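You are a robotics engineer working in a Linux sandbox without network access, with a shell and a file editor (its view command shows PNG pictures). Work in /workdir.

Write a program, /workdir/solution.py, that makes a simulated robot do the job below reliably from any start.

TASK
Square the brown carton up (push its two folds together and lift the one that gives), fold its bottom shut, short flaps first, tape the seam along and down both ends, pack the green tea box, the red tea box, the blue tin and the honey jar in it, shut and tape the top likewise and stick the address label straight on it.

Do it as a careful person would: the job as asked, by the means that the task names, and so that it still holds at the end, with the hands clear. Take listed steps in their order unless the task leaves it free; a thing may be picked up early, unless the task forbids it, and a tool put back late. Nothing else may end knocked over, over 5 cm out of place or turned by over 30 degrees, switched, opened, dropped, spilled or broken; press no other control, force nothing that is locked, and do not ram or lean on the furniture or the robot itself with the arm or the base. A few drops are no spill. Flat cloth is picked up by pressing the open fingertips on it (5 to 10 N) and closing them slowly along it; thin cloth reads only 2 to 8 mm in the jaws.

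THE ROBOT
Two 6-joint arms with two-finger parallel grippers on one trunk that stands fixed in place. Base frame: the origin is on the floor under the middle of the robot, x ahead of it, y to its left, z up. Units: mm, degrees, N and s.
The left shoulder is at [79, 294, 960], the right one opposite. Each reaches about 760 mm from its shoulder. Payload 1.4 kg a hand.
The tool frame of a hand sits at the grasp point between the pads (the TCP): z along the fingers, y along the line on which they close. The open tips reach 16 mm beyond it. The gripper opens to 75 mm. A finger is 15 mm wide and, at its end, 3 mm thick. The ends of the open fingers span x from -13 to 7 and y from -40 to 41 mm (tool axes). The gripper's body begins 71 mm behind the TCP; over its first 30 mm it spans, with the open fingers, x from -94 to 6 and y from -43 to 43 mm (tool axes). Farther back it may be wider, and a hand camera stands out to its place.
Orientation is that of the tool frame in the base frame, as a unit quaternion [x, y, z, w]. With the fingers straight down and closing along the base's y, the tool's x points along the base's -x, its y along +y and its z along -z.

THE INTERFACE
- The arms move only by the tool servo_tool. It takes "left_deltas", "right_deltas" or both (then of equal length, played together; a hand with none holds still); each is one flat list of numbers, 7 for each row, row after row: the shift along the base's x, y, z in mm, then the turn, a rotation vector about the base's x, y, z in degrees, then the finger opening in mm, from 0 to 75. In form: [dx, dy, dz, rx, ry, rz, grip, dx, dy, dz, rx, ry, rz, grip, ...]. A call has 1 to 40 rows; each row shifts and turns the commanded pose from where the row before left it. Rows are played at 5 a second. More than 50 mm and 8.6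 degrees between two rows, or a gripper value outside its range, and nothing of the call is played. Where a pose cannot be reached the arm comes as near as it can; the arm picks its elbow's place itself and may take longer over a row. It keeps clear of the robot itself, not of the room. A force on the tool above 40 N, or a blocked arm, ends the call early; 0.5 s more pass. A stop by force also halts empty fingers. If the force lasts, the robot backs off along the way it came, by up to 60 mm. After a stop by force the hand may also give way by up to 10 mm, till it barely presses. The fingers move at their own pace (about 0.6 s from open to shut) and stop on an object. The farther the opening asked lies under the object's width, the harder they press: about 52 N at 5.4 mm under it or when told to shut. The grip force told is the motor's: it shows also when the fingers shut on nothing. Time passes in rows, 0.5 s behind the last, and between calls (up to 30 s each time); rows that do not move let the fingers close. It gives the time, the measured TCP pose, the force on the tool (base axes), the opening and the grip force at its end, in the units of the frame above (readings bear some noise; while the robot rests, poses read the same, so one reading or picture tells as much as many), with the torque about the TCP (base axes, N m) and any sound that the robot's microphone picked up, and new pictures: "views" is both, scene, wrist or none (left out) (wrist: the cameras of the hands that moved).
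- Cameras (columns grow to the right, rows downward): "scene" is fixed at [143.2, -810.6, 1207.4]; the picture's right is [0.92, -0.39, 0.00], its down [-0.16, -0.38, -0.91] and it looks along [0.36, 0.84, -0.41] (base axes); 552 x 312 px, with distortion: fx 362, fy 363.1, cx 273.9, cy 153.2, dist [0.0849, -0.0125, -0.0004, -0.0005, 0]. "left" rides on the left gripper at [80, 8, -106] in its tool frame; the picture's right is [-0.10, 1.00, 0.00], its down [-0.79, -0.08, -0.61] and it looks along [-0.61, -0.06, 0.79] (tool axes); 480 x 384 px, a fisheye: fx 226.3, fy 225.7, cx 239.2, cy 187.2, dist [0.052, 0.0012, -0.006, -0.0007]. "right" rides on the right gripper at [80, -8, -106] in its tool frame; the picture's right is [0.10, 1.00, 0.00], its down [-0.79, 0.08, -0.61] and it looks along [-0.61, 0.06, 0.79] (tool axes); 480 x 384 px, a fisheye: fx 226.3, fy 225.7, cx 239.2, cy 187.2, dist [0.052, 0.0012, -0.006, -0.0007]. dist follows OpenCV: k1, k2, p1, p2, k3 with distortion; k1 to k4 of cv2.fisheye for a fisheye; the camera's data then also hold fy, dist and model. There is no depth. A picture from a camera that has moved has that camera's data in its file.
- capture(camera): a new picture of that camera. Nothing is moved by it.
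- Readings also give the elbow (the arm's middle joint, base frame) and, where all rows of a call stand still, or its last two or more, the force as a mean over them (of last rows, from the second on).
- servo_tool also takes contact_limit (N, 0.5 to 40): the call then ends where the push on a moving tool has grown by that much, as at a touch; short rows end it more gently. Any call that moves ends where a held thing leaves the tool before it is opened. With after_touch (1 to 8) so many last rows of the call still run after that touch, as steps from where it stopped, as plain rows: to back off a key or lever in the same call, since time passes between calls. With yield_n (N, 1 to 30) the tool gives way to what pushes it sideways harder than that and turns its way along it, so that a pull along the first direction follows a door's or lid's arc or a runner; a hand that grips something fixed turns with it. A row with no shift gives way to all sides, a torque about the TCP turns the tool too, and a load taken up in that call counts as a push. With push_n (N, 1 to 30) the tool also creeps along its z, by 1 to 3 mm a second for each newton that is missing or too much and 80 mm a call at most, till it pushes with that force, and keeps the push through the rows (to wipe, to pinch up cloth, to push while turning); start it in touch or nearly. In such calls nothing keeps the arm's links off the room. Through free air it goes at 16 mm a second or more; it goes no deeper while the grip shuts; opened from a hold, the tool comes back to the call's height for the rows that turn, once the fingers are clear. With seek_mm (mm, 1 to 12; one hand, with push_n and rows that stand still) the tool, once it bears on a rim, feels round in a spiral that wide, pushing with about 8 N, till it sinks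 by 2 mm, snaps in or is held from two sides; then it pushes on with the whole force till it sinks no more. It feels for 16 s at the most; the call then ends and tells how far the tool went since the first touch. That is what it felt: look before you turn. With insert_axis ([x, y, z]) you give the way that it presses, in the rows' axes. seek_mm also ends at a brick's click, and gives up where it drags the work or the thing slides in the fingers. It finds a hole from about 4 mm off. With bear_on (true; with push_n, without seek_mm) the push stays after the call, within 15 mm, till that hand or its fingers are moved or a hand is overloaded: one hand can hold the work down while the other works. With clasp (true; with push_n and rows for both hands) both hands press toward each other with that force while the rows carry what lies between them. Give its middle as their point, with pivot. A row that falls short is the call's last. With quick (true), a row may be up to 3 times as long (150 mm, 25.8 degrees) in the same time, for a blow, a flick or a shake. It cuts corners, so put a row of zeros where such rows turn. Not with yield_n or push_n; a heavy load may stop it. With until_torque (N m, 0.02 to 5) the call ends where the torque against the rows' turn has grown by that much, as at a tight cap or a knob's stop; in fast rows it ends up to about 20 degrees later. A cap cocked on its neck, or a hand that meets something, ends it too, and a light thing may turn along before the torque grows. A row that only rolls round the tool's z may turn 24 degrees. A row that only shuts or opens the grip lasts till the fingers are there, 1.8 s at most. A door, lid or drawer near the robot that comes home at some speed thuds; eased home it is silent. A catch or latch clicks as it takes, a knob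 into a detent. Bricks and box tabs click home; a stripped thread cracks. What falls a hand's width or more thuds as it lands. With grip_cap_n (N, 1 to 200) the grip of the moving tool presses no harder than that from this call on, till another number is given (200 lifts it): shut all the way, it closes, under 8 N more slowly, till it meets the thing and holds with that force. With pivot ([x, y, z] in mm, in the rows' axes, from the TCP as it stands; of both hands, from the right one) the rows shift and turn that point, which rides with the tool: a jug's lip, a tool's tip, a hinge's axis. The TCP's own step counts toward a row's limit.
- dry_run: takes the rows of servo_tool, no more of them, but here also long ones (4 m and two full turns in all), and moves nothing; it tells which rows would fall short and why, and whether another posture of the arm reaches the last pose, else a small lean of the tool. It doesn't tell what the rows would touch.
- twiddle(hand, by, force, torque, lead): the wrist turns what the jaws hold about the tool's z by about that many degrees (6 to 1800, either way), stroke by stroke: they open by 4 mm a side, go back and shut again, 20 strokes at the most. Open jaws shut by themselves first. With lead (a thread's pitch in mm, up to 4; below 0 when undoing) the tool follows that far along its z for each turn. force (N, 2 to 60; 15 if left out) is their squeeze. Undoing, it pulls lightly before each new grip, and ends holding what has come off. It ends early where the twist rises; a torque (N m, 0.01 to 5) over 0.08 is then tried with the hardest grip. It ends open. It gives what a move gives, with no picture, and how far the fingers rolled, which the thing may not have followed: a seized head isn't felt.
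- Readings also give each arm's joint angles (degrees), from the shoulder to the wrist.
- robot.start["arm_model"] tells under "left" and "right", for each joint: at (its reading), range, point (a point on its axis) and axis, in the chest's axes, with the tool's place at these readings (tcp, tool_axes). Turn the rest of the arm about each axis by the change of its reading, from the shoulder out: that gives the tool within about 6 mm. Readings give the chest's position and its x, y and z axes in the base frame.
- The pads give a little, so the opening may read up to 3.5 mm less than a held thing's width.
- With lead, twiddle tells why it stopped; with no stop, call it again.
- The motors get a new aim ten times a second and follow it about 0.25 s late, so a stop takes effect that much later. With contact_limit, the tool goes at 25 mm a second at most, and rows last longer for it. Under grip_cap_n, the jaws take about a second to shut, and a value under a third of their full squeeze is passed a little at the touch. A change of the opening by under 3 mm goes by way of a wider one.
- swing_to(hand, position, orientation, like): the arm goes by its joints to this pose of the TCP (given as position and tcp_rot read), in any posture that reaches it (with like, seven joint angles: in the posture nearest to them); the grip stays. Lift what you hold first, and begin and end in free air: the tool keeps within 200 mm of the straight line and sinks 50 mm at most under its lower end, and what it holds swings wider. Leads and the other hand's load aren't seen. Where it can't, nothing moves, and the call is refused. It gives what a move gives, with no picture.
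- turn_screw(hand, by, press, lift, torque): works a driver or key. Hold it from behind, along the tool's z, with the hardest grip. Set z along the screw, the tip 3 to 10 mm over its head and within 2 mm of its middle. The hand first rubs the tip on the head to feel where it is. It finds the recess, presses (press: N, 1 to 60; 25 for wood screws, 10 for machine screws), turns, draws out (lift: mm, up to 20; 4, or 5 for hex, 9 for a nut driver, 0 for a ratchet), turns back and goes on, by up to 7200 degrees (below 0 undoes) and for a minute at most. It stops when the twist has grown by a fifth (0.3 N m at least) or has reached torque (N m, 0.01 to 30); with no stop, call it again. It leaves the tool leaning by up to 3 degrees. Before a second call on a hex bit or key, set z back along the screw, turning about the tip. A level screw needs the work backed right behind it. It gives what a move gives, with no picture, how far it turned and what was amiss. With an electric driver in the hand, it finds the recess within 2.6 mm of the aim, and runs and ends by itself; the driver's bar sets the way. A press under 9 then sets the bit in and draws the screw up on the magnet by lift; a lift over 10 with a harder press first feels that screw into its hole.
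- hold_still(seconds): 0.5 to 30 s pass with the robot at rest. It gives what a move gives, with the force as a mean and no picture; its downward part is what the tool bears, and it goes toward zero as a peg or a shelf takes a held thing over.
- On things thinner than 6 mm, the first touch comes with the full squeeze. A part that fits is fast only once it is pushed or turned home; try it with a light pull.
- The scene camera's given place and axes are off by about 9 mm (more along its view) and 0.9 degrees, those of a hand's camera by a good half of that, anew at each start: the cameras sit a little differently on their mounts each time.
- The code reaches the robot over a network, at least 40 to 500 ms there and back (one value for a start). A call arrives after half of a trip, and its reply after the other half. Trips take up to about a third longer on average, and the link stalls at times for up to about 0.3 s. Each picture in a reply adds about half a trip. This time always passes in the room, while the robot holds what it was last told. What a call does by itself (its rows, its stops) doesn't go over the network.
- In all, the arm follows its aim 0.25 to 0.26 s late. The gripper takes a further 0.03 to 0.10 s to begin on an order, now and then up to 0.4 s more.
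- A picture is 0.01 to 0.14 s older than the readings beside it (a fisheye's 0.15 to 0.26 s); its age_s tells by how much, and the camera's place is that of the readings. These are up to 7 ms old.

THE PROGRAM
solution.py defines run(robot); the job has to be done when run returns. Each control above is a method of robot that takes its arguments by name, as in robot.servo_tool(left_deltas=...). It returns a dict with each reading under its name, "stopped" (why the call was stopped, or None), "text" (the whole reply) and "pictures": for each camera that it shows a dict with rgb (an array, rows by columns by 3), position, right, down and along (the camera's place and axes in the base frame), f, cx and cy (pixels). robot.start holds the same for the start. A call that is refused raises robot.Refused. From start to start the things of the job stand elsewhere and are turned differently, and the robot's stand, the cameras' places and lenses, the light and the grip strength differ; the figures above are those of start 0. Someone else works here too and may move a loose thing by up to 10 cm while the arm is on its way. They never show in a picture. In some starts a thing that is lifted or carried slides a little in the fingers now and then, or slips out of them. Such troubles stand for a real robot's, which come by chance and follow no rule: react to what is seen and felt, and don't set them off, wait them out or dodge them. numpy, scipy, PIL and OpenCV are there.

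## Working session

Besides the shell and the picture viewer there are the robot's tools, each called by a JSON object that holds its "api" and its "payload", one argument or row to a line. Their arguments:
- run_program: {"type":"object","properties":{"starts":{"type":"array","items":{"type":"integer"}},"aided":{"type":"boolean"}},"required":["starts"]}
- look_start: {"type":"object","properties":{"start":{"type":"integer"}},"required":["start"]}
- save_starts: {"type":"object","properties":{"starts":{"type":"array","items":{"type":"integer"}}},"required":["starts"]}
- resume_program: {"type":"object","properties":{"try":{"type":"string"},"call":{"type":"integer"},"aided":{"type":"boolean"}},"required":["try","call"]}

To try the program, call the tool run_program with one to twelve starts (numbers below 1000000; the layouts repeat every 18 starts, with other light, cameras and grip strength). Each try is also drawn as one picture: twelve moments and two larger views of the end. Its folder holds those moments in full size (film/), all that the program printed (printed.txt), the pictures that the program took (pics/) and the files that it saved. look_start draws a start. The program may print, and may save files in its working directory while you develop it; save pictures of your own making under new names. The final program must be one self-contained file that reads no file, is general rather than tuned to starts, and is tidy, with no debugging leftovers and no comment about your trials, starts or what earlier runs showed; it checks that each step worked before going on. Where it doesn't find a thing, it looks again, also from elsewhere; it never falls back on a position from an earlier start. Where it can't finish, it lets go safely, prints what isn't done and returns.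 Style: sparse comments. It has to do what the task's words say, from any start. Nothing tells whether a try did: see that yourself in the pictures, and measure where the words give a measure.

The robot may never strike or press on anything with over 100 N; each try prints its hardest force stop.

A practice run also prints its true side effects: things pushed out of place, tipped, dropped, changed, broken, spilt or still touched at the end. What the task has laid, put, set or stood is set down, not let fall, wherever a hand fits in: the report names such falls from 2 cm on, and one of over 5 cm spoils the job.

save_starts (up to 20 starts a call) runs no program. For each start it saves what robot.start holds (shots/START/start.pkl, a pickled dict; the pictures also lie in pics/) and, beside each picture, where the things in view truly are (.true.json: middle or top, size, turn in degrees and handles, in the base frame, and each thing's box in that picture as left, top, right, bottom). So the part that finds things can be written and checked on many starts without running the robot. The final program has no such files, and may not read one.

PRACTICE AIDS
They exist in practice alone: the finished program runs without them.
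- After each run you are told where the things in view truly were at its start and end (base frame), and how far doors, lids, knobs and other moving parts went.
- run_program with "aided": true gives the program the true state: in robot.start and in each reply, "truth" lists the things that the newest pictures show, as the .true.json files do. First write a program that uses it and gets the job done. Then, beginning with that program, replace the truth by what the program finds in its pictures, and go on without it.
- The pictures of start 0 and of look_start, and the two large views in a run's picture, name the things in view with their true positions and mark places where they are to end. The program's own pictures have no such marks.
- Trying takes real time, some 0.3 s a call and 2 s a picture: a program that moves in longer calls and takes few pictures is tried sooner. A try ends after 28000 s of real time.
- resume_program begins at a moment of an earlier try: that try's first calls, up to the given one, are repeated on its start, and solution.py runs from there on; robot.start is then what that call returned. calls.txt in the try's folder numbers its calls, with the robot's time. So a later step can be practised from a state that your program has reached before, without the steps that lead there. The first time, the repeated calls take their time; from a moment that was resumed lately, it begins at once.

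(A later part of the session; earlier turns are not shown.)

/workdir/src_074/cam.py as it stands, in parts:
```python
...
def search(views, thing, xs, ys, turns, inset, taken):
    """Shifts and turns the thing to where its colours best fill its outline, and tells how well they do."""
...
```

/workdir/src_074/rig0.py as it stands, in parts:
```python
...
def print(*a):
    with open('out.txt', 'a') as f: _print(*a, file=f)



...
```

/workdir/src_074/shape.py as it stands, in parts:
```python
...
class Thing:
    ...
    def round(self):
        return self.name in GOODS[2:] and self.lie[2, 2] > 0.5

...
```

```bash
cd /workdir && cat src/tape.py
```

```text
ROLLER = np.array([141.5, -50.5, AXIS])
HANDLE = pose([-48, -17.5, AXIS], axes([sd(20), 0, -cd(20)], X))
GUN = np.array([(x, -17.5, AXIS, 20) for x in (-135, -100, -65)] + [(110, -25, AXIS, 26)]
               + [(36 + 30 * cd(a), 8 + 30 * sd(a), AXIS, 30) for a in range(0, 360, 60)]
               + [(*ROLLER[:2], z, 12) for z in (12, 44)])
CORES = {RED: grid(range(-145, -34, 22), [-17.5], [0]),
         TAPE: np.array([(36 + 46 * cd(a), 8 + 46 * sd(a), z) for a in range(0, 360, 40) for z in (-14, 14)])}
GLANCES = [(290.0, (-0.2, 0.4), (-0.2, -0.2)), (340.0, (-0.8, -0.3), (-0.3, 0.5)), (340.0, (-0.9, 0.4), (-0.1, -0.1)),
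           (400.0, (-0.6, -0.7), (0.2, 0.3))]
DRAGS = np.array([pose([x, -17.5, AXIS + abs(tilt) / 4], turn(X, tilt) @ turn(Y, lean) @ axes(-Z, c * X))
                  for x in (-135, -110, -85, -50) for tilt in (-36, -24, -12, 0, 12, 24, 36) for lean in range(-60, 61, 5) for c in (1, -1)])
HINGES = [pose(R=np.array([turn(X, tilt) @ turn(Y, lean) @ axes(-Z, c * X) for tilt in (-12, -6, 0, 6, 12) for lean in range(-70, 71, 5)]))
          for c in (1, -1)]
SHOULDER = np.array([80.0, -300.0])
BUTT = np.array([-104.0, -17.5, AXIS])
RISING = [(0, 0, 0), (0, 0, 110), (10, 0, 205), (45, 0, 264)]
SINKING = [(-180, 0, 264), (-180, 0, 264), (-140, 0, 224), (-90, 0, 192), (-42, 0, 140), (0, 0, 75), (0, 0, 0)]
RAKES = tips([turn(X, tilt) @ turn(Y, lean) @ axes(-Z, c * X) for tilt in range(-36, 37, 12) for lean in range(-48, 49, 6) for c in (1, -1)])
FLATS = tips([turn(Y, lean) @ axes(-Z, c * X) for lean in range(-60, 61, 5) for c in (1, -1)])
SEAM = np.array([  # the roller's way round the carton: x, z, its course, the gun's lean and the force on the card
    (122.5, 7, 90, 0, 4), (122.5, 22, 90, 0, 4), (122.5, 36, 90, 0, 3.5), (123, 48, 90, 0, 0.5), (124, 62, 90, 0, 0),
    (119, 70, 180, 0, 0), (104, 70, 180, 0, 0), (100, 63, 180, 0, 3), (88, 63, 180, 0, 8), (66, 63, 180, 0, 8),
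    (44, 63, 180, 0, 8), (20, 63, 180, -8, 7), (-10, 63, 180, -20, 7), (-40, 63, 180, -33, 7), (-65, 63, 180, -44, 7),
    (-85, 63, 180, -52, 6), (-98, 63, 180, -57, 3), (-108, 64, 180, -57, 0.5), (-122, 64, 180, -57, 0),
    (-128, 54, 270, -57, 0), (-127, 42, 270, -57, 0), (-122.5, 38, 270, -57, 3), (-122.5, 22, 270, -57, 4),
    (-122.5, 4, 270, -57, 4)])
HANDOVER = 11


def on_seam(carton, x, z, course, lean, force):
    """The roller's frame, the way it goes and its force on the card."""
    R = carton.T[:3, :3] @ turn(Y, -course)
    return carton.T @ pose([x, 0, z], axes(-Y, -Z) @ turn(Z, -lean)), R[:, 0], force * R[:, 2]


def above(T, height):
    """Higher than the pose, but no farther from the right shoulder."""
    return pose([*height / 6.0 * unit(SHOULDER - T[:2, 3]), height]) @ T


def find_gun(views, guess, others):
    """How well the gun is seen, and how it lies; it is tried flat at the guess first, then anywhere and at any attitude."""
    def fitted(gun, loose):
        share = fit(views, [gun], [[15.0, 15.0, 8.0 * loose, 6.0, 12.0 * loose, 8.0 * loose]], others)[0][0]
        return np.sqrt(share * cover(gun)), gun

    cover = coverage(views, guess.state[:3], CORES)
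    score, gun = fitted(Gun(*guess.place), False)
    if score < 0.7:
        angles = grid(range(-180, 180, 10), range(-160, 181, 20), range(-24, 25, 12))
        attitudes = Rot.from_euler('ZYX', angles[:, [0, 2, 1]], degrees=True).as_matrix()
        scores, spots = map(np.array, zip(*carve(views, guess.state, CORES, attitudes)))
        cover = coverage(views, spots[scores.argmax()], CORES)
        picks = [np.argmax(scores * (angles[:, 1] == roll)) for roll in np.unique(angles[:, 1])]
        guns = [guess.changed(guess.state)] + [fitted(Gun(*spots[k, :2], *angles[k]), False)[1] for k in picks]
        score, gun = max((fitted(gun, True) for gun in guns), key=lambda f: f[0])
        score, gun = fitted(gun, True) if gun.tilt > 8.0 else fitted(Gun(*gun.place), False)
    return score, gun


class Gripped(Thing):
    """The gun in a hand with the given pose; its state is how far it has slid and drooped in the fingers."""

    def __init__(self, tool):
        super().__init__('tape gun', np.zeros(4))
        self.tool = tool

    @property
    def grasp(self):
        return HANDLE @ pose(self.state[:3], turn(Y, self.state[3]))

    @property
    def T(self):
        return self.tool @ inv(self.grasp)


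class Taper(Folder):
    """Tapes the carton's seam."""

    home, rest, cut = None, None, False

    def heard(self, sound):
        return any(line.startswith('heard') and sound in line for line in self.now['text'].split('\n'))

    def on_gun(self, gun):
        """The hand's pose on the handle, turned as far as the wrist needs; the gun follows as the jaws shut."""
        poses = pose(at(gun.T, HANDLE[:3, 3]), turn(Z, np.arange(16.0)) @ gun.T[:3, :3] @ HANDLE[:3, :3])
        return poses[np.argmin(np.abs(np.maximum(self.arm['right'].solve(poses)[0][:, 5], 113.0) - 113.0))]

    def see_gun(self):
        """Looks for the gun, which may have come to lie in any way."""
        gun, views = self.things['tape gun'], []
        for distance, *sides in GLANCES:
            before = gun.state[:3]
            views += [self.look('right', before, distance, [*side, 1.0]) for side in sides]
            score, gun = find_gun(views, gun, self.others('tape gun'))
            self.show('gun %.2f %s' % (score, gun.state.round()), [])
            if score > 0.45 and np.linalg.norm(gun.state[:2] - before[:2]) < 60.0:
                self.things['tape gun'] = gun
                return gun
        raise Failed('the tape gun is not to be seen')

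    def drags(self, gun, place, roll):
        """Ways of dragging the gun by its handle and laying it flat: the cost, and the goal, grip force and steps of each."""
        about, first = pose(BUTT, turn(X, roll)) @ pose(-BUTT), np.delete(gun.state, 2)
        for shift, spin in ((1.0, 1.0), (0.6, 0.6), (0.3, 0.3), (1.0, 0.4), (0.6, 0.0), (0.3, -0.2)):
            way = np.r_[gun.way(place) * [shift, shift, spin], wrap([roll, 0.0] - first[3:])]
            stages = [gun] + [Gun(*first + t * way) for t in np.linspace(0.2, 1, 5)]
            marks = [(stages[k].T @ about @ pose(up * Z), 0 * Z, stages[k].boxes()) for k, up in ((0, 45), (0, 0), (3, 0), (5, 0), (5, 45))]
            stance = self.stance('right', marks, 62, DRAGS, lambda R: 2 * np.abs(R[:, 2, 1]), without=('tape gun',))
            steps = [(stance, stage.T @ about, 1.2 * unit([*way[:2], 1.0])) for stage in stages]
            gain = (gun.distance(place) - stages[-1].distance(place)) / (gun.distance(place) + 20.0 - 3.3 * roll * (gun.tilt > 165.0))
            yield (stance.cost + self.brushing(stages[3:]) - 3.0 * gain + 8.0 * (abs(gain) < 0.1),
                   (stages[-1], 14.0 if abs(stance.G[2, 1]) > 0.3 else 45.0, steps))

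    def rakes(self, gun):
        """Ways of drawing the gun nearer with the open fingers behind its roll."""
        for R in turn(Z, np.arange(90.0, 241.0, 15.0)):
            frames = pose([*at(gun.T, [36, 8, AXIS])[:2], TABLE + 34.0], R) @ pose(grid((-72, -50, 0, 50), [0], [0]))
            goal = gun.changed(gun.state + np.pad(95.0 * R[:, 0], (0, 3)))
            marks = [(lifted(frames[0], 45.0), 0 * Z, []), (frames[0], 0 * Z, gun.boxes()), (frames[-1], 0 * Z, [])]
            stance = self.stance('right', marks, 50, RAKES, lambda R: 2 * (1 + R[:, 2, 2]), without=('tape gun',))
            steps = [(stance, T, (k > 0) * (1.5 * R[:, 0] - Z)) for k, T in enumerate(frames)]
            gain = np.diff([np.linalg.norm(g.state[:2] - SHOULDER) for g in (goal, gun)])[0]
            if gain > 20.0 and goal.state[0] > self.edge + 110.0:
                yield stance.cost + self.brushing([goal]) + 3.0 - gain / 60.0, (goal, 0.0, steps)

    def flips(self, gun, place):
        """Ways of hanging the gun from its handle's end, loosely held, swinging it past plumb and laying it on its other side."""
        start = pose(at(gun.T, BUTT), turn(Z, gun.state[3])) @ pose(RISING)
        swings, bearing = [0] * 3 + [-1] * 5 + [1] * 2 + [0] * 4, [0, 2, 3] + [4] * 6 + [2] * 4 + [1]
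        for back, _, spin in grid((0, 80, 160), [0], range(-160, 180, 40)):
            goal = Gun(*place[:2] - back * turn(Z, place[2] + spin)[:2, 0], place[2] + spin)
            end = pose(at(goal.T, BUTT), turn(Z, goal.state[3] + 180.0)) @ pose(SINKING)
            frames = [*start, *[blend(start[-1], end[0], t) for t in (0.25, 0.5, 0.75)], *end]
            for T in frames[4:7]:
                T[:2, 3] -= max(0.0, np.linalg.norm(T[:2, 3] - SHOULDER) - 360.0) * unit(T[:2, 3] - SHOULDER)
            hanging = np.array([T[:3, 3] - 160 * Z for T in frames[3:-3]])
            cost = (goal.distance(place) / 120.0 + self.brushing([goal]) + squeeze(gaps(hanging, self.boxes('tape gun', 'table')).min() / 70.0)
                    + squeeze((at(goal.T, GUN[3:, :3])[:, 0].min() - self.edge) / 20.0) + (at(end[-1], 170 * X)[0] < self.edge) - 8.0)
            for hinges in HINGES:
                stances = [self.stance('right', [(T, 0 * Z, boxes)], 62, hinges, without=('tape gun',),
                                       liking=lambda R: 0.7 * (R[:, 0, 2] + 0.7 * swing) ** 2 + 3 * np.abs(R[:, 2, 1]))
                           for T, swing, boxes in zip(frames, swings, [gun.boxes()] + [[]] * 12 + [goal.boxes()])]
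                rolls = [self.arm['right'].solve(T @ stance.G)[0][5] for stance, T in zip(stances, frames)]
                leans = np.degrees(np.arcsin([stance.G[0, 2] for stance in stances[3:10]]))
                yield (cost + max(stance.cost for stance in stances) + 20.0 * (np.abs(np.diff(rolls)).max() > 130)
                       + 14.0 * short(leans.max() - leans[-1], 70.0),
                       (goal, 11.0, list(zip(stances, frames, np.outer(bearing, Z)))))

    def shift_gun(self, place):
        """Brings the gun nearer to lying face up at the place."""
        gun = self.things['tape gun']
        plans = [plan for roll in (0.0, 180.0) if abs(gun.tilt - roll) < 125.0 for plan in self.drags(gun, place, roll)]
        goal, force, steps = best([*plans, *self.rakes(gun), *(self.flips(gun, place) if gun.tilt > 165.0 else ())])
        self.show('shift %s to %s at %d' % (gun.state.round(), goal.state.round(), force), [])
        (first, A, _), (last, B, _) = steps[0], steps[-1]
        path = [stance(T, pull) for stance, T, pull in steps] + [last(B)]
        first.approach(first(A @ pose(45.0 * Z)), first(A @ pose(36.0 * Z)))
        self.move(10.0, right=first(A))
        if not force or self.jaws('right', 0.0, grip_cap_n=force) > 12.0:
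            self.move(8.0, right=path)
            self.things['tape gun'] = goal
        self.jaws('right', first.grip, grip_cap_n=200.0)
        self.withdraw('right', back=50.0)
        return self.see_gun()

    def handy(self, gun):
        return not gun.tilt and self.arm['right'].solve(pose([0 * Z, 65 * Z]) @ self.on_gun(gun))[1].min() > 2.0

    def ready_gun(self):
        """Sees to it that the gun lies face up and within reach, near its place."""
        gun, plain = self.see_gun(), Gun(0, 0, 0)
        self.home = gun.place if self.home is None else self.home
        probes = [('right', lifted(plain.T @ HANDLE, up)[None], 60, 0 * Z) for up in (0, 95)]
        place = self.home if self.handy(Gun(*self.home)) else self.spot(self.home, [plain], GUN[2:, :3], probes, (130.0, 130.0, 60.0))
        for _ in range(12):
            if self.handy(gun) and gun.distance(place) < 130.0:
                return
            place = self.spot(self.home, [plain], GUN[2:, :3], probes, (130.0, 130.0, 60.0))
            gun = self.shift_gun(place)
        raise Failed('the tape gun is out of reach')

    def take_gun(self):
        for _ in range(3):
            self.travel('right', above(self.on_gun(self.things['tape gun']), 60.0), 65.0)
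            if self.unmoved('right', 'tape gun'):
                break
            self.show('GUNMOVED', [])
            self.ready_gun()
        T = self.on_gun(self.things['tape gun'])
        self.travel('right', above(T, 60.0), 65.0)
        self.settle(right=lifted(T, 36.0))
        self.settle(right=T)
        if abs(self.jaws('right', 0.0, grip_cap_n=200.0) - 22.0) > 5.0:
            raise Failed('the tape gun is not in the hand')
        self.wield(HANDLE)
        self.rest = T
        del self.things['tape gun']
        self.move(10.0, right=above(T, 80.0))

    def wield(self, grasp):
        self.arm['right'].hold(np.column_stack([at(inv(grasp), GUN[:, :3]), GUN[:, 3]]), 4.0, at(inv(grasp), [15, -5, AXIS]))
        return Stance(self, 'right', 0.0, 0.0, pose(-ROLLER) @ grasp)

    def gauge_gun(self):
        """Sees how the gun sits in the hand; tape sticks only if the roller lies flat."""
        self.jaws('right', 0.0, views='wrist')
        arm, q, gun = self.arm['right'], self.q['right'], Gripped(self.tool('right'))
        view = View(self.now['pictures']['right'], arm, q, arm.balls(q, 22.0)[:len(RADII)], RADII)
        fits = [(fit([view], [g], [[5.0, 4.0, 5.0, 6.0]], (), (25, 18, 12, 8, 5, 3))[0][0], g)
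                for g in map(gun.changed, grid([0], [0], [0], (0, 6, 12)))]
        share, gun = max(fits, key=lambda f: f[0])
        self.show('grasp %.2f %s' % (share, gun.state), [])
        if not self.holds('right') or share < 0.4 or np.abs(gun.state).max() > 14.0:
            raise Failed('the tape gun has slipped')
        return self.wield(gun.grasp)

    def leave_gun(self):
        """Lays the gun back; if it has slipped, it lies somewhere on the way."""
        T, gun = self.rest, self.rest @ inv(HANDLE)
        gun = Gun(*gun[:2, 3], heading(gun[:, 0]))
        if self.holds('right'):
            self.travel('right', above(T, 60.0), step=25.0)
            self.settle(right=lifted(T, 25.0))
            self.move(6.0, right=lifted(T, -2.0))
        slipped = not self.holds('right')
        self.arm['right'].hold()
        self.move(right=self.aim['right'])
        self.jaws('right', 60.0)
        if slipped:
            gun.state[:2] += 0.4 * (self.tool('right')[:2, 3] - gun.state[:2])
        else:
            self.move(right=above(T, 60.0))
        self.things['tape gun'] = gun

    def clamp(self, rivals):
        """Presses both long flaps shut with the left hand's spread fingers."""
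        carton = self.carton
        back, front = carton.state[[5 + BACK, 5 + FRONT]]
        angles, middles = np.linspace(min(back, front), 90.0, 5), np.linspace(FLAP / 2 * (sd(front) - sd(back)), 0.0, 5)
        spans, plans = np.minimum(75.0, 2 * (76.75 - 60 * sd(angles))), []
        for x in (-15, -40, -65):
            frames = carton.T @ pose(np.column_stack([np.full(5, x), middles, LID + 60 * cd(angles)]))
            marks = [(lifted(T, 3.0), -force * Z, carton.folded({BACK: a, FRONT: a}).boxes())
                     for T, a, force in zip(frames, angles, np.linspace(2, 10, 5))]
            marks[0] = lifted(frames[0], 25.0), *marks[0][1:]
            stance = self.stance('left', marks, spans[0], FLATS, lambda R: 1 + R[:, 2, 2] - x / 100, rivals=[None] * 4 + rivals)
            plans.append((stance.cost, (stance, frames)))
        stance, frames = best(plans)
        stance.approach(stance(lifted(frames[0], 25.0)), stance(lifted(frames[0], 16.0)))
        for T, span, (_, force, _) in zip(frames, spans, marks):
            self.move(10.0, span, left=stance(T, force))
        if self.jaws('left', 20.0) > 22.5:
            raise Failed('the long flaps are not held shut')
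        self.things['carton'] = carton.folded(dict.fromkeys(range(4), 90.0))
        return stance, frames[-1]

    def steady(self, rivals):
        """Moves the left hand from the seam to beside the tape."""
        carton, plans = self.carton, []
        for T in carton.T @ pose(grid((-50, -15), [52], [LID + 1])):
            marks = [(lifted(T, 20.0), 0 * Z, [])] + [(T, -10 * Z, carton.boxes())] * len(rivals)
            plans.append((self.stance('left', marks, 0, liking=lambda R: 1 + R[:, 2, 2], rivals=[None] + rivals), T))
        stance, T = min(plans, key=lambda plan: plan[0].cost)
        self.withdraw('left')
        stance.approach(stance(lifted(T, 20.0)), stance(lifted(T, 8.0)))
        self.move(10.0, left=[stance(T), stance(T, -10 * Z)])
        return stance, T

    def tape(self):
        carton, trim, rips = self.carton, np.zeros(3), []
        along = carton.T[:3, 0]
        gun = self.wield(HANDLE)
        rivals = gun.shapes([on_seam(carton, *row) for row in SEAM])
        self.arm['right'].hold()
        stay, spot = self.clamp([rivals[HANDOVER - 1]])
        self.take_gun()

        def run(row, gain=0.8):
            T, way, push = on_seam(carton, *row)
            free = np.array([way, carton.T[:3, 1], np.cross(way, carton.T[:3, 1])])[:3 - push.any()]
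            for _ in range(1 if push.any() else 4):
                force = push + 0.6 * way + trim
                self.move(6.0, right=gun(T, force), left=stay(spot, -10 * Z - 0.6 * (force @ along) * along))
                rips.append(self.heard('rip'))
                if np.linalg.norm(gun.lag(T)) > 35.0:
                    raise Failed('the tape gun is stuck')
                self.show('%d %d %s %s %s' % (row[0], row[1], trim @ carton.T[:3, :3], (gun.lag(T) @ carton.T[:3, :3]).round(), 'r' * self.heard('rip')), [])
                trim[:] = np.clip(trim + gain * gun.lack(T, *free) @ free, -3.0, 3.0)
                if np.abs(free @ gun.lag(T)).max() < 3.5:
                    break

        start = lambda off: gun(on_seam(carton, SEAM[0, 0] + off, *SEAM[0, 1:])[0])
        self.travel('right', start(35.0))
        for harder in (0.0, 0.7, 1.4):
            gun = self.gauge_gun()
            self.settle(right=start(15.0))
            for row in SEAM[:3]:
                run(row + [0, 0, 0, 0, harder])
            if any(rips):
                break
            self.move(8.0, right=[gun(on_seam(carton, 140, *SEAM[2, 1:])[0]), start(35.0)], left=stay(spot, -10 * Z))
        else:
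            raise Failed('the tape does not stick')
        for k, row in enumerate(SEAM[3:], 3):
            if k == HANDOVER:
                stay, spot = self.steady(rivals[HANDOVER - 1::2])
            run(row)
        for lean, force in ((-42, 3.5), (-30, 3.5), (-24, 4.5), (-18, 5.5)):
            run([-128, *SEAM[-1, 1:3], lean, force], 0.0)
            if self.heard('snap'):
                break
        else:
            raise Failed('the tape is not cut')
        self.cut = True
        self.move(8.0, right=[gun(on_seam(carton, x, *SEAM[-1, 1:3], lean, 0)[0]) for x in (-136, -165)], left=stay(spot, -10 * Z))
        self.withdraw('left')
        self.park('left')
        self.leave_gun()

    def taped(self, steep):
        """Whether the seam and the left wall, where the tape ends, are more deeply coloured than the card beside."""
        views = [self.look(h, at(self.carton.T, [-70 * s, 0, 30]), 260.0, steep * Z - s * self.carton.T[:3, 0]) for h, s in SIDE.items()]
        carton = self.inspect()
        spots = np.vstack([grid([-113.5], [0], (26, 38)), grid(range(-90, 91, 30), [0], [LID])])
        facing = np.array([-X, -X] + [Z] * 7) @ carton.T[:3, :3].T
        P = at(carton.T, spots[:, None] + grid([0], (-9, -3, 3, 9, -55, -45, 45, 55), [0]))
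        deeper = []
        for view in views:
            rgb = sample(view.rgb, view.project(P)) + 5.0
            depth = np.log(rgb[..., 0] / rgb[..., 2])
            deeper.append((depth[:, :4].min(1) - depth[:, 4:].mean(1)) * (((view.T[:3, 3] - P[:, 0]) * facing).sum(1) > 0))
        self.show('taped %s' % (100 * np.max(deeper, 0)).round(), [])
        return np.max(deeper, 0).min() > 0.05

    def seal(self):
        self.ready_gun()
        if not self.cut:
            self.align(False)
            self.tape()
        self.cut = False
        if not any(map(self.taped, (0.7, 0.3))):
            raise Failed('the tape does not run along the seam and down both ends')
        self.things['carton'] = self.carton.folded(dict.fromkeys(range(4), 90.0))

    def tidy(self):
        if self.home is not None:
            gun = self.see_gun()
            for _ in range(5):
                if gun.distance(self.home) > 34.0:
                    gun = self.shift_gun(self.home)
        self.park(*HANDS)
```

```bash
cd /workdir && ls runs | tail -30; cat lib.py | head -60; grep -h "set \[" runs/07[0-5]*/out.txt 2>/dev/null | head -5
```

```text
073_start101
073_start108
073_start109
073_start113
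073_start115
073_start119
073_start122
073_start125
073_start92
073_start98
074_start200
074_start201
074_start202
074_start203
074_start204
074_start205
074_start206
074_start207
074_start208
074_start209
074_start210
074_start211
075_start126
075_start127
075_start128
075_start133
075_start140
075_start141
075_start142
075_start143
import json,pickle,glob
for f in ('kin','body','shape','cam','rig','find','carton','tape','pack','job','dev'): exec(compile(open(f'/workdir/src/{f}.py').read(),f'/workdir/src/{f}.py','exec'))
print=_print
np.set_printoptions(precision=1, suppress=True, linewidth=200)
from PIL import Image
def start(i): return pickle.load(open(f'/workdir/shots/{i}/start.pkl','rb'))
def truth(i):
    T={}
    for c in ['scene','right','left']:
        for t in json.load(open(f'/workdir/shots/{i}/pics/000_{c}.true.json'))['things']: T[t['name']]=t
    return T
def rundir(k):
    if k==-1: return sorted(glob.glob('/workdir/runs/*'))[-1]
    if isinstance(k,tuple): return sorted(glob.glob(f'/workdir/runs/{k[0]:03d}_*start{k[1]}'))[0]
    return sorted(glob.glob(f'/workdir/runs/{int(k):03d}_*'))[0]
def log(k):
    out=[]
    with open(rundir(k)+'/log.pkl','rb') as f:
        while True:
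            try: out.append(pickle.load(f))
            except EOFError: return out
def ortho(v,z,x0,x1,y0,y1,res=2):
    xs=np.arange(x1,x0,-res); ys=np.arange(y1,y0,-res)
    P=np.stack(list(np.meshgrid(xs,ys,indexing='ij'))+[np.full((len(xs),len(ys)),z)],-1).astype(float)
    m=v.project(P).astype(np.float32)
    return cv2.remap(v.rgb,m[...,0],m[...,1],cv2.INTER_LINEAR)
def tile(ims,cols,out='/workdir/v/a.png'):
    h=max(i.shape[0] for i in ims); w=max(i.shape[1] for i in ims)
    W=np.zeros((h*((len(ims)+cols-1)//cols),w*cols,3),np.uint8)
    for k,i in enumerate(ims):
        if i.ndim==2: i=np.dstack([i]*3)
        W[k//cols*h:k//cols*h+i.shape[0],k%cols*w:k%cols*w+i.shape[1]]=i
    Image.fromarray(W).save(out)

def flat_truth(T):
    T={k.replace('brown carton ',''):v for k,v in T.items()}
    M={'brown carton':(0,0),'left wall':(-35,0),'back wall':(149.9,0),'right wall':(185.2,0),'left bottom flap':(-35,-84.9),'left top flap':(-35,84.9),'right bottom flap':(185.2,-84.9),'right top flap':(185.2,84.9),'front bottom flap':(0,-88.8),'front top flap':(0,88.8),'back bottom flap':(149.9,-88.8),'back top flap':(149.9,88.8)}
    a=np.array([complex(*M[k]) for k in M if k in T]); b=np.array([complex(*T[k]['centre'][:2]) for k in M if k in T])
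    r=np.vdot(a-a.mean(),b-b.mean()); r/=abs(r); o=b.mean()-r*a.mean()
    return pose([o.real,o.imag,740],turn(Z,np.degrees(np.angle(r))))

def plan(v,F,x0,x1,y0,y1,res=.5,grid=20):
    xs=np.arange(x0,x1,res); ys=np.arange(y1,y0,-res)
    P=np.stack(list(np.meshgrid(xs,ys))+[np.zeros((len(ys),len(xs)))],-1)
    m=v.project(at(F,P)).astype(np.float32)
    im=cv2.remap(v.rgb,m[...,0],m[...,1],cv2.INTER_CUBIC)
    if grid:
        for x in range(int(np.ceil(x0/grid))*grid,x1,grid):
            cv2.putText(im,str(x),(int((x-x0)/res)-8,10),0,.35,(255,255,0))
            for y in range(int(np.ceil(y0/grid))*grid,y1,grid):
                cv2.circle(im,(int((x-x0)/res),int((y1-y)/res)),1,(0,255,0),-1)
                cv2.putText(im,str(y),(0,int((y1-y)/res)+3),0,.35,(255,255,0))
    return im

def true_things(T):
    W={}
    for k in SHAPES:
        n={'tape gun':'red tape gun','leaflet':'carton leaflet'}.get(k,k)
        if n in T:
            t=T[n]; p=at(pose(t['centre'],turn(Z,t['yaw'])),[0,-94*(k=='leaflet'),0]); W[k]=Gun(*p[:2],t['yaw']) if k=='tape gun' else Thing(k,[*p[:2],740,t['yaw']])
#331 t843 set [0.8 -0.7 0.2] dC[0 0 -3][0 0 -0] lw90
#355 t891 set [-0.3 -1.8 0 ] dC[-1 2 -4][-0 0 0] lw90
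#378 t934 set [2.3 -0.4 2 ] dC[-1 -4 -3][-0 -0 0] lw90
#404 t988 set [3.2 1 1.8] dC[-1 1 -4][0 0 0] rw90
#431 t1050 set [1.2 -0.4 1.8] dC[-1 -3 -4][0 0 -1] rw90
```

```bash
cd /workdir && python3 - <<'E'
import glob,re,numpy as np
L=[]
for f in sorted(glob.glob('runs/06[6-9]*/out.txt')+glob.glob('runs/07*/out.txt')):
    for l in open(f):
        m=re.search(r'set \[([^\]]*)\]',l)
        if m: L.append((f,[float(x) for x in m.group(1).split()]))
A=np.array([v for _,v in L]); print(len(A)); print(np.percentile(A,[0,1,5,50,95,99,100],axis=0).round(1))
for f,v in L:
    if np.linalg.norm(v)>7: print(f,v)
E
```

```text
274
[[-18.6  -4.4 -26.1]
 [-10.5  -3.8 -15.3]
 [ -2.9  -2.5  -6.5]
 [  1.   -0.1   0.8]
 [  5.4   2.1   3.7]
 [  6.4   4.3   5.4]
 [  7.6   9.3   7. ]]
runs/066_start31/out.txt [7.6, 0.8, 4.0]
runs/066_start31/out.txt [-12.6, 2.1, -24.3]
runs/069_start28/out.txt [-1.6, 1.0, -7.1]
runs/069_start34/out.txt [6.5, -0.6, 5.4]
runs/071_start25/out.txt [0.5, 1.6, -11.0]
runs/071_start41/out.txt [-1.3, -2.5, -7.3]
runs/071_start49/out.txt [6.0, -4.4, 4.5]
runs/071_start69/out.txt [5.5, 0.9, 4.5]
runs/071_start76/out.txt [-3.7, 1.0, -6.2]
runs/071_start83/out.txt [-18.6, 2.5, -26.1]
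runs/072_start103/out.txt [6.4, 1.8, 5.5]
runs/072_start106/out.txt [0.0, 1.2, -12.3]
runs/072_start96/out.txt [-3.2, -1.2, -6.5]
runs/073_start101/out.txt [4.8, -3.8, 3.9]
runs/073_start109/out.txt [6.8, 1.3, 5.4]
runs/073_start115/out.txt [4.5, -3.8, 3.8]
runs/073_start115/out.txt [5.5, 1.2, 6.2]
runs/073_start119/out.txt [-8.8, 5.1, -11.1]
runs/073_start122/out.txt [-0.9, 2.1, -13.3]
runs/073_start92/out.txt [-5.1, 1.2, -7.3]
runs/073_start98/out.txt [6.3, 1.5, 3.6]
runs/075_start140/out.txt [-13.5, 4.1, -20.6]
runs/075_start141/out.txt [-9.7, 9.3, -12.8]
runs/075_start142/out.txt [5.8, -4.1, 7.0]
```

```bash
cd /workdir && for r in 066_start31 071_start83 072_start106 073_start119 073_start122 075_start141 075_start140; do echo == $r; grep -E "set \[|tea box [0-9]|tin [0-9]|jar [0-9]|TROUBLE|trouble" runs/$r/out.txt | cut -c1-120; done; ls runs/071_start83; sed -n 60,200p lib.py | cut -c1-220
```

```text
== 066_start31
#351 t952 green tea box 50.4
#360 t964 set [0.3 -2.7 1.1]
#372 t990 green tea box 50.4 dC[0 -0 -5][0 -0 0] lw90
#381 t1007 set [5.8 -0.7 2.3] dC[0 -0 -5][0 0 0] lw90
#398 t1043 red tea box 50.4 dC[-1 1 -5][-0 -0 0] rw90
#407 t1056 set [2.1 -1.5 1.3] dC[-1 1 -5][-0 0 0] lw90
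#418 t1080 red tea box 50.4 dC[-1 1 -5][0 -0 0] lw90
#425 t1094 set [3.4 -0.5 -0.3] dC[-1 -4 -5][0 -0 0] lw90
#440 t1131 blue tin 56.3 dC[-1 2 -5][-0 -0 1] lw90
#448 t1147 set [7.6 0.8 4 ] dC[-1 2 -6][-0 0 1] rw90
#476 t1208 honey jar 45.2 dC[-2 1 -6][0 0 0] rw90
#484 t1219 set [-3.2 1.4 -3.9] dC[-2 1 -6][0 0 0] lw90
#497 t1244 honey jar 45.2 dC[-2 1 -6][-0 -0 0] lw90
#506 t1262 set [-12.6 2.1 -24.3] dC[-1 -0 -6][-0 0 -0] rw90
== 071_start83
#377 t995 green tea box 50.5 dC[-0 -2 -1][0 0 0] rw90
#386 t1014 set [3.2 -3 5.1] dC[-0 -3 -1][-0 0 0] lw90
#401 t1044 green tea box 50.5 dC[-0 -2 -1][0 -0 0] lw90
#409 t1062 set [-2.2 -1.3 -1.1] dC[-0 -3 -0][-0 -0 0] lw90
#426 t1101 red tea box 50.5
#432 t1113 set [5.1 -1.9 2.1] dC[-1 -0 -1][-0 0 0] lw90
#446 t1140 red tea box 50.5 dC[-1 -0 -1][0 -0 0] lw90
#455 t1159 set [2.7 0.6 -0.4] dC[-2 -3 -1][0 0 0] lw90
#471 t1200 blue tin 56.3 dC[-1 -0 -2][-0 -0 0] lw90
#479 t1219 set [-3 -0.8 -0.3] dC[-1 0 -2][-0 0 0] rw90
#496 t1266 honey jar 45.2 dC[-2 0 -3][0 -0 0] lw90
#504 t1283 set [-18.6 2.5 -26.1] dC[3 3 -3][-0 0 0] rw90
#627 TROUBLE the right arm cannot reach [495 -679 849] seal:1904 tape:1841 take_gun:1764 move:787 reach:780
#670 TROUBLE the right arm cannot reach [496 -681 849] seal:1904 tape:1841 take_gun:1764 move:787 reach:780
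#731 TROUBLE dropped seal:1904 tape:1860 gauge_gun:2306
== 072_start106
#233 TROUBLE a move was cut short seal:1911 tape:1848 take_gun:1771 move:804 play:821
#271 TROUBLE forced seal:1911 tape:1867 gauge_gun:2316
#501 TROUBLE the green tea box is not packed <lambda>:2143 stow:2068
#535 t1304 green tea box 54.1 dC[-3 0 -2][0 -0 -0] lw90
#543 t1322 set [1.3 1.3 3.7] dC[-3 0 -2][0 0 -0] lw90
#561 t1360 red tea box 50.7 dC[-1 0 -1][-0 0 -0] lw90
#569 t1379 set [0 1.2 -12.3] dC[-2 -3 -1][0 -0 1] lw90
#587 t1422 blue tin 56.1 dC[-1 -0 -2][-0 -0 -0] lw90
#594 t1436 set [-2.7 -0.9 -4.8] dC[-1 -0 -2][0 0 -0] rw90
#612 t1480 honey jar 45.2 dC[-1 0 -2][-0 0 -0] lw90
#621 t1496 set [0.7 0.2 -0.8] dC[-1 -2 -2][-0 0 -1] rw90
#774 TROUBLE forced seal:1911 tape:1867 gauge_gun:2316
== 073_start119
#356 t953 green tea box 50.6 dC[-1 -0 -0][-0 -0 0] rw90
#361 TROUBLE dropped green tea box <lambda>:2198 stow:2118 relay:2081 pick:2374
#398 t1057 green tea box 56.8
#406 t1071 set [-8.8 5.1 -11.1] dC[-1 -2 -3][0 0 -0] lw90
#427 t1112 green tea box 50.4
#435 t1128 set [-0.2 -1.8 0.7] dC[-1 -2 -3][-0 0 -0] lw90
#453 t1167 red tea box 50.4
#460 t1180 set [1.3 -0.6 2.3] dC[-2 -0 -3][0 0 0] lw90
#473 t1205 red tea box 50.4 dC[-2 -0 -3][0 -0 0] lw90
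#480 t1220 set [1 0.1 0.1] dC[-2 -2 -3][0 0 1] lw90
#496 t1263 blue tin 56.1 dC[-3 -1 -4][-0 -0 0] lw90
#500 TROUBLE dropped blue tin <lambda>:2198 stow:2121 pick:2374
#537 t1366 blue tin 55.9 dC[-1 -0 -2][-0 -0 0] lw90
#545 t1383 set [-0.7 0.6 0.6] dC[-1 -0 -2][0 0 0] rw90
#562 t1426 honey jar 45.3 dC[-2 -1 -2][-0 0 0] lw90
#570 t1442 set [-0.4 0.5 -0.6] dC[-2 -1 -2][-0 0 -0] rw90
== 073_start122
#342 t907 green tea box 50.5 dC[-2 0 -1][-0 -0 0] lw90
#350 t925 set [4.8 2.2 2.1] dC[-2 0 -1][-0 0 0] lw90
#368 t962 red tea box 51.3 dC[-2 1 -1][-0 -0 0] lw90
#373 TROUBLE dropped red tea box <lambda>:2198 stow:2118 relay:2081 pick:2374
#410 t1063 red tea box 56.0 dC[-1 0 -1][-0 -0 0] lw90
#418 t1077 set [-0.9 2.1 -13.3] dC[-1 0 -1][0 0 0] lw90
#431 t1103 red tea box 50.5 dC[-1 0 -1][-0 -0 0] lw90
#438 t1118 set [1.4 0.9 1.6] dC[-2 -2 -1][-0 0 1] lw90
#455 t1156 blue tin 56.3 dC[-1 0 -2][-0 -0 0] lw90
#461 t1171 set [2.8 -1.4 2.7] dC[-1 0 -2][-0 0 0] rw90
#479 t1211 honey jar 45.2 dC[-1 0 -3][0 -0 0] rw90
#484 TROUBLE dropped honey jar <lambda>:2198 stow:2118 relay:2081 pick:2374
#540 t1370 honey jar 40.6
#546 t1382 set [-1.7 1.3 -0.6] dC[0 -0 -4][-0 0 0] lw90
#562 t1414 honey jar 40.9
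#569 t1439 set [1.6 -1.2 1.9] dC[0 0 -3][0 0 0] lw90
== 075_start141
#347 t963 green tea box 50.7 dC[-1 -0 -0][-0 -0 0] lw90
#355 t986 set [-0.3 -2.7 0 ]
#373 t1030 red tea box 50.4
#380 t1044 set [3 0.5 1 ]
#392 t1072 red tea box 50.4 dC[-1 1 -1][-0 -0 -0] lw90
#401 t1090 set [2 -2 1.2] dC[-0 -3 -1][0 0 -0] lw90
#435 t1180 blue tin 56.2 dC[1 -1 -2][-0 0 -0] lw90
#443 t1196 set [1.9 -0.8 -2.3] dC[1 -1 -2][-0 -0 -0] lw90
#472 t1259 blue tin 58.0 dC[1 -1 -4][-0 -0 0] lw90
#480 t1273 set [-9.7 9.3 -12.8] dC[1 -1 -4][-0 0 0] lw90
#494 t1301 blue tin 56.2 dC[1 -1 -4][-0 -0 0] lw90
#503 t1321 set [3.8 -1.6 2.4] dC[1 -1 -4][-0 0 0] rw90
#522 t1370 honey jar 45.2
#530 t1388 set [0.4 1 -0.9] dC[-0 -2 -3][0 0 -0] rw90
== 075_start140
#341 t922 green tea box 50.4 dC[-3 -10 -1][-0 -0 5] lw90
#349 t937 set [-0.3 0.6 -0.1] dC[-3 -10 -1][-0 -0 5] rw90
#358 TROUBLE a flap is not in the hand plant:2417 bring:2394 bring:1474 deed:1348
#375 t983 green tea box 50.4
#385 t1004 set [1.2 -0.2 -0.9] dC[-3 -10 -1][-0 -0 6] lw90
#398 t1028 green tea box 50.6
#407 t1050 set [-2 -2.2 -0.8] dC[-4 -6 -1][0 0 4] lw90
#425 t1091 red tea box 50.6 dC[-1 1 -1][-0 -0 0] lw90
#433 t1107 set [2.7 -1.3 3 ]
#446 t1134 red tea box 50.4
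#454 t1150 set [0.1 -0.5 -0.1] dC[-2 -2 -1][-0 0 1] lw90
#493 TROUBLE a flap is not in the hand plant:2417 bring:2394 bring:1474 deed:1348
#509 t1282 blue tin 56.1 dC[-0 12 -3][-0 -0 -6] lw90
#515 t1298 set [-13.5 4.1 -20.6] dC[-0 11 -3][-0 0 -5] rt-8 rw90
#533 t1341 honey jar 45.1
#542 t1356 set [-0.8 -0.3 -0.5]
#557 t1385 honey jar 45.1
#566 t1406 set [-3.4 -1 -4.5] dC[1 1 -2][0 0 0] lw90
calls.txt
film
film.png
log.pkl
out.txt
pics
printed.txt
solution.py
state038_s1.pkl
state093_s2.pkl
state109_s3.pkl
state207_s4.pkl
state320_s5.pkl
state366_s6.pkl
state416_s7.pkl
state462_s8.pkl
state486_s9.pkl
state511_s10.pkl
state605_s11.pkl
view000l.pkl
view000r.pkl
view003l.pkl
view005l.pkl
view007l.pkl
view009l.pkl
view011l.pkl
view012l.pkl
view013l.pkl
view014l.pkl
view015l.pkl
view016l.pkl
view017l.pkl
view018l.pkl
view019l.pkl
view020l.pkl
view021l.pkl
view024r.pkl
view026r.pkl
view028r.pkl
view029r.pkl
view030r.pkl
view031r.pkl
view032r.pkl
view033r.pkl
view034r.pkl
view035r.pkl
view036r.pkl
view037r.pkl
view038r.pkl
view053r.pkl
view055l.pkl
view090l.pkl
view093r.pkl
view107l.pkl
view109r.pkl
view126l.pkl
view129r.pkl
view169r.pkl
view171l.pkl
view205l.pkl
view207r.pkl
view209r.pkl
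view211r.pkl
view223r.pkl
view225r.pkl
view237r.pkl
view239r.pkl
view252r.pkl
view314l.pkl
view316r.pkl
view318r.pkl
view320l.pkl
view334r.pkl
view336l.pkl
view348l.pkl
view350r.pkl
view364l.pkl
view366r.pkl
view371l.pkl
view395r.pkl
view414r.pkl
view416l.pkl
view421l.pkl
view440r.pkl
view460r.pkl
view462l.pkl
view466r.pkl
view484r.pkl
view486l.pkl
view490r.pkl
view509r.pkl
view511l.pkl
view524l.pkl
view526r.pkl
view566r.pkl
view568l.pkl
view603l.pkl
view605r.pkl
view607r.pkl
view609r.pkl
view621r.pkl
view643r.pkl
view645l.pkl
view647r.pkl
view649r.pkl
view662r.pkl
view686r.pkl
view688l.pkl
view690r.pkl
view692r.pkl
view704r.pkl
view706r.pkl
view720r.pkl
            t=T[n]; p=at(pose(t['centre'],turn(Z,t['yaw'])),[0,-94*(k=='leaflet'),0]); W[k]=Gun(*p[:2],t['yaw']) if k=='tape gun' else Thing(k,[*p[:2],740,t['yaw']])
    F=flat_truth(T); W['carton']=Carton(*at(F,[75,0,0])[:2],heading(F[:3,0]))
    return W
def survey(st,cal=False):
    T,V=pickle.load(open(f'/workdir/data/s{st}.pkl','rb')); arms={h:Arm(h) for h in HANDS}; out=[]
    if cal:
        c=pickle.load(open('/workdir/cal.pkl','rb'))
        for h in HANDS: arms[h].state,arms[h].gain=c[st,h]
    for h,q,q0,pic in V:
        v=View(pic,arms[h],q,arms[h].balls(q,75),RADII); v.q0=q0; out.append(v)
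    return true_things(T),arms,out
def draw(v,things,others=(),reach=2.5,sc=1):
    im=cv2.resize(np.clip(v.rgb,0,255).astype(np.uint8),None,fx=sc,fy=sc,interpolation=cv2.INTER_CUBIC)
    P,m,n,part,ok=v.edges([p for t in things for p in t.parts()],[p for t in others for p in t.parts()],reach); px=v.project(P)
    for p,a,o in zip(px,m,ok):
        p,a=[tuple(int(x) for x in (z+.5)*sc) for z in (p,a)]
        if o: cv2.line(im,p,a,(255,0,255))
        cv2.circle(im,p,1,(0,255,0) if o else (255,0,0),-1)
    return im[:int(280*sc)]
EDGES=[300,215,157,314,168,244,195,253,365,151,153,360,190,304,294,252,297,245]
class Fake:
    class Refused(Exception): pass
    fake=True
    def __init__(s,st):
        s.start=dict(start(st),text='',stopped=None); s.T={h:chain(h,np.delete(s.start[h+'_joint angles'],2))[0] for h in HANDS}; s.t=0
    def servo_tool(s,**k):
        r=dict(s.start)
        for h in HANDS:
            for row in np.reshape(k.get(h+'_deltas',[]),(-1,7)):
                assert np.linalg.norm(row[:3])<50 and np.linalg.norm(row[3:6])<8.6,row
                s.T[h]=pose(s.T[h][:3,3]+row[:3],from_rotvec(row[3:6])@s.T[h][:3,:3])
            r[h+'_joint angles']=list(np.insert(joints(h,s.T[h])[0],2,0))
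        s.t+=.7+k.get('seconds',0)+max(len(k.get(h+'_deltas',[])) for h in HANDS)/35
        r['time_s']=s.t; r['pictures']={}
        return r
    hold_still=servo_tool
def world(st,cls=None):
    g=(cls or Finder)(Fake(st)); g.things=true_things(pickle.load(open('/workdir/layouts.pkl','rb'))[st]); g.edge=EDGES[st]
    g.things.setdefault('leaflet',Thing('leaflet',[780,-200,740,-90]))
    return g
def trace(k,a,b=999,F=0,hands=HANDS):
    G=np.eye(4)
    for p in glob.glob(rundir(k)+'/state*')+glob.glob(rundir(k)+'/view*')[:1]:
        e=pickle.load(open(p,'rb')); G=e.get('self',e)['gauge']; break
    for r in log(k):
        if a<=r['n']<=b:
            T={short_name(t):t for t in r['truth']}; K,s=true_carton(T)
            if K is None: continue
            K=G@K; f=lambda v:str(np.round(v).astype(int).tolist()).replace(',','')
            print(r['n'],'%.0f'%r['time_s'],*[h[0]+f(at(inv(K)@r['tool'][h],TIP))+F*f(10*push(r,h)@K[:3,:3]) for h in hands],'C'+f(K[:3,3]),f(Rot.from_matrix(K[:3,:3]).as_euler('ZYX',degrees=True)),'sk%.0f'%s,
              ' '.join('%s%.0f'%(''.join(w[0] for w in n.split()[:2]),t['now']) for n,t in sorted(T.items()) if 'flap' in n and abs(t['now'])>2 and abs(t['now']-90)>.6))
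def views(k,*ns):
    out=[]; arms={}
    for p in sorted(glob.glob(rundir(k)+'/view*')):
        if not ns or int(p[-8:-5]) in ns:
            d=pickle.load(open(p,'rb')); v=View.__new__(View); v.__dict__.update(d); v.n=int(p[-8:-5])
            v.arm=arms.setdefault(d['arm']['hand'],Arm(d['arm']['hand'])); v.arm.__dict__.update(d['arm'])
            v.raw=cv2.GaussianBlur(v.raw.astype(np.float32),(0,0),.6); v.clear=v.clear.astype(np.float32); v.things={}
            for n,t in d['things'].items():
                v.things[n]=Carton(0,0,0) if n=='carton' else Gun(0,0,0) if n=='tape gun' else Thing(n,[]); v.things[n].__dict__.update(t)
            out.append(v)
    return out
def true_model(v):
    T={k:t for k,t in v.truth.items() if t['n']>=v.n-1}; K,a=true_carton(T); K=v.gauge@K
    e=Rot.from_matrix(K[:3,:3]).as_euler('ZYX',degrees=True); c=Carton(0,0,0); c.roll=round(e[2]/90)*90.
    c.state=np.array([*K[:3,3],e[0],a]+[v.truth.get('%s %s flap'%(s,n),{}).get('now',0) for n in('bottom','top') for s in('right','back','left','front')])
    return c.reversed() if v.things['carton'].state[9]>45 else c
def top(g,extra=(),sc=.3,tag=''):
    im=np.full((int(800*sc),int(1300*sc),3),235,np.uint8); px=lambda P:np.int32(np.c_[(480-P[:,1])*sc,(900-P[:,0])*sc])
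    cv2.fillConvexPoly(im,px(np.array([[163,416],[163,-416],[0,-416],[0,416]])),(120,120,120)); cv2.polylines(im,[px(np.array([[g.edge,480],[g.edge,-900]]))],0,(0,120,120))
    col={'carton':(170,130,90),'leaflet':(255,255,255),'tape gun':(200,0,0),'label feeder':(40,40,40),'green tea box':(0,150,0),'red tea box':(220,60,60),'blue tin':(0,0,220),'honey jar':(220,180,0)}
    for t in g.things.values():
        for T,p in t.parts(): cv2.fillConvexPoly(im,cv2.convexHull(px(at(T,p.corners))),col.get(t.name,(0,0,0)))
    for t in extra:
        for T,p in t.parts(): cv2.polylines(im,[cv2.convexHull(px(at(T,p.corners)))],1,(200,0,200))
    cv2.putText(im,tag,(2,14),0,.5,(0,0,0)); im[-1]=0; im[:,-1]=0
    return im
def push(r,h):
    q=np.delete(r[h+'_joint angles'],2); a=Arm(h); G=np.array([a.give(q,e,TIP) for e in np.eye(3)]); w=STIFFNESS/np.array([.2,.5,.35,.035,.035,.045])
    return np.linalg.lstsq((G*w).T,(r['aim'][h]-q)*w,rcond=None)[0]
def dirs(k,a,b):
  for r in log(k):
    if a<=r['n']<=b:
        T={short_name(t):t for t in r['truth']}; K,s=true_carton(T)
        if K is not None: print(r['n'],*[h[0]+str((100*(inv(K)@r['tool'][h])[:3,[2,1]].T).round().astype(int).ravel())+str(np.delete(r[h+'_joint angles'],2).round().astype(int)) for h in HANDS])
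def rows(k,a,b,hands=HANDS,thing=None,q=False):
  f=lambda v:str(np.round(v).astype(int).tolist()).replace(',','')
  calls={int(l.split()[0].strip(':.')):l for l in open(rundir(k)+'/calls.txt') if l.split()[0].strip(':.').isdigit()}
  for r in log(k):
    if a<=r['n']<=b:
        T={short_name(t):t for t in r.get('truth',[])}; K,sk=true_carton(T)
        print(r['n'],'%.0f'%r['time_s'],*[h[0]+f(at(r['tool'][h],TIP))+f(10*r['tool'][h][:3,2])+'o%.0f'%r[h+'_opening']+(f(np.delete(r[h+'_joint angles'],2))+f(r['sent'][h]-np.delete(r[h+'_joint angles'],2)) if q else ''
              (f(T[thing]['centre'])+(' %.0f'%T[thing].get('yaw',0))+' t%.0f'%T[thing].get('tilt',0) if thing in T else '-') if thing else '' if K is None else f(K[:3,3])+f(Rot.from_matrix(K[:3,:3]).as_euler('ZYX',degree
def true_gun(v):
    t=v.truth['tape gun']; return np.array([*at(v.gauge,t['centre'])[:2],TABLE,t['yaw']+heading(v.gauge[:3,0])])
```

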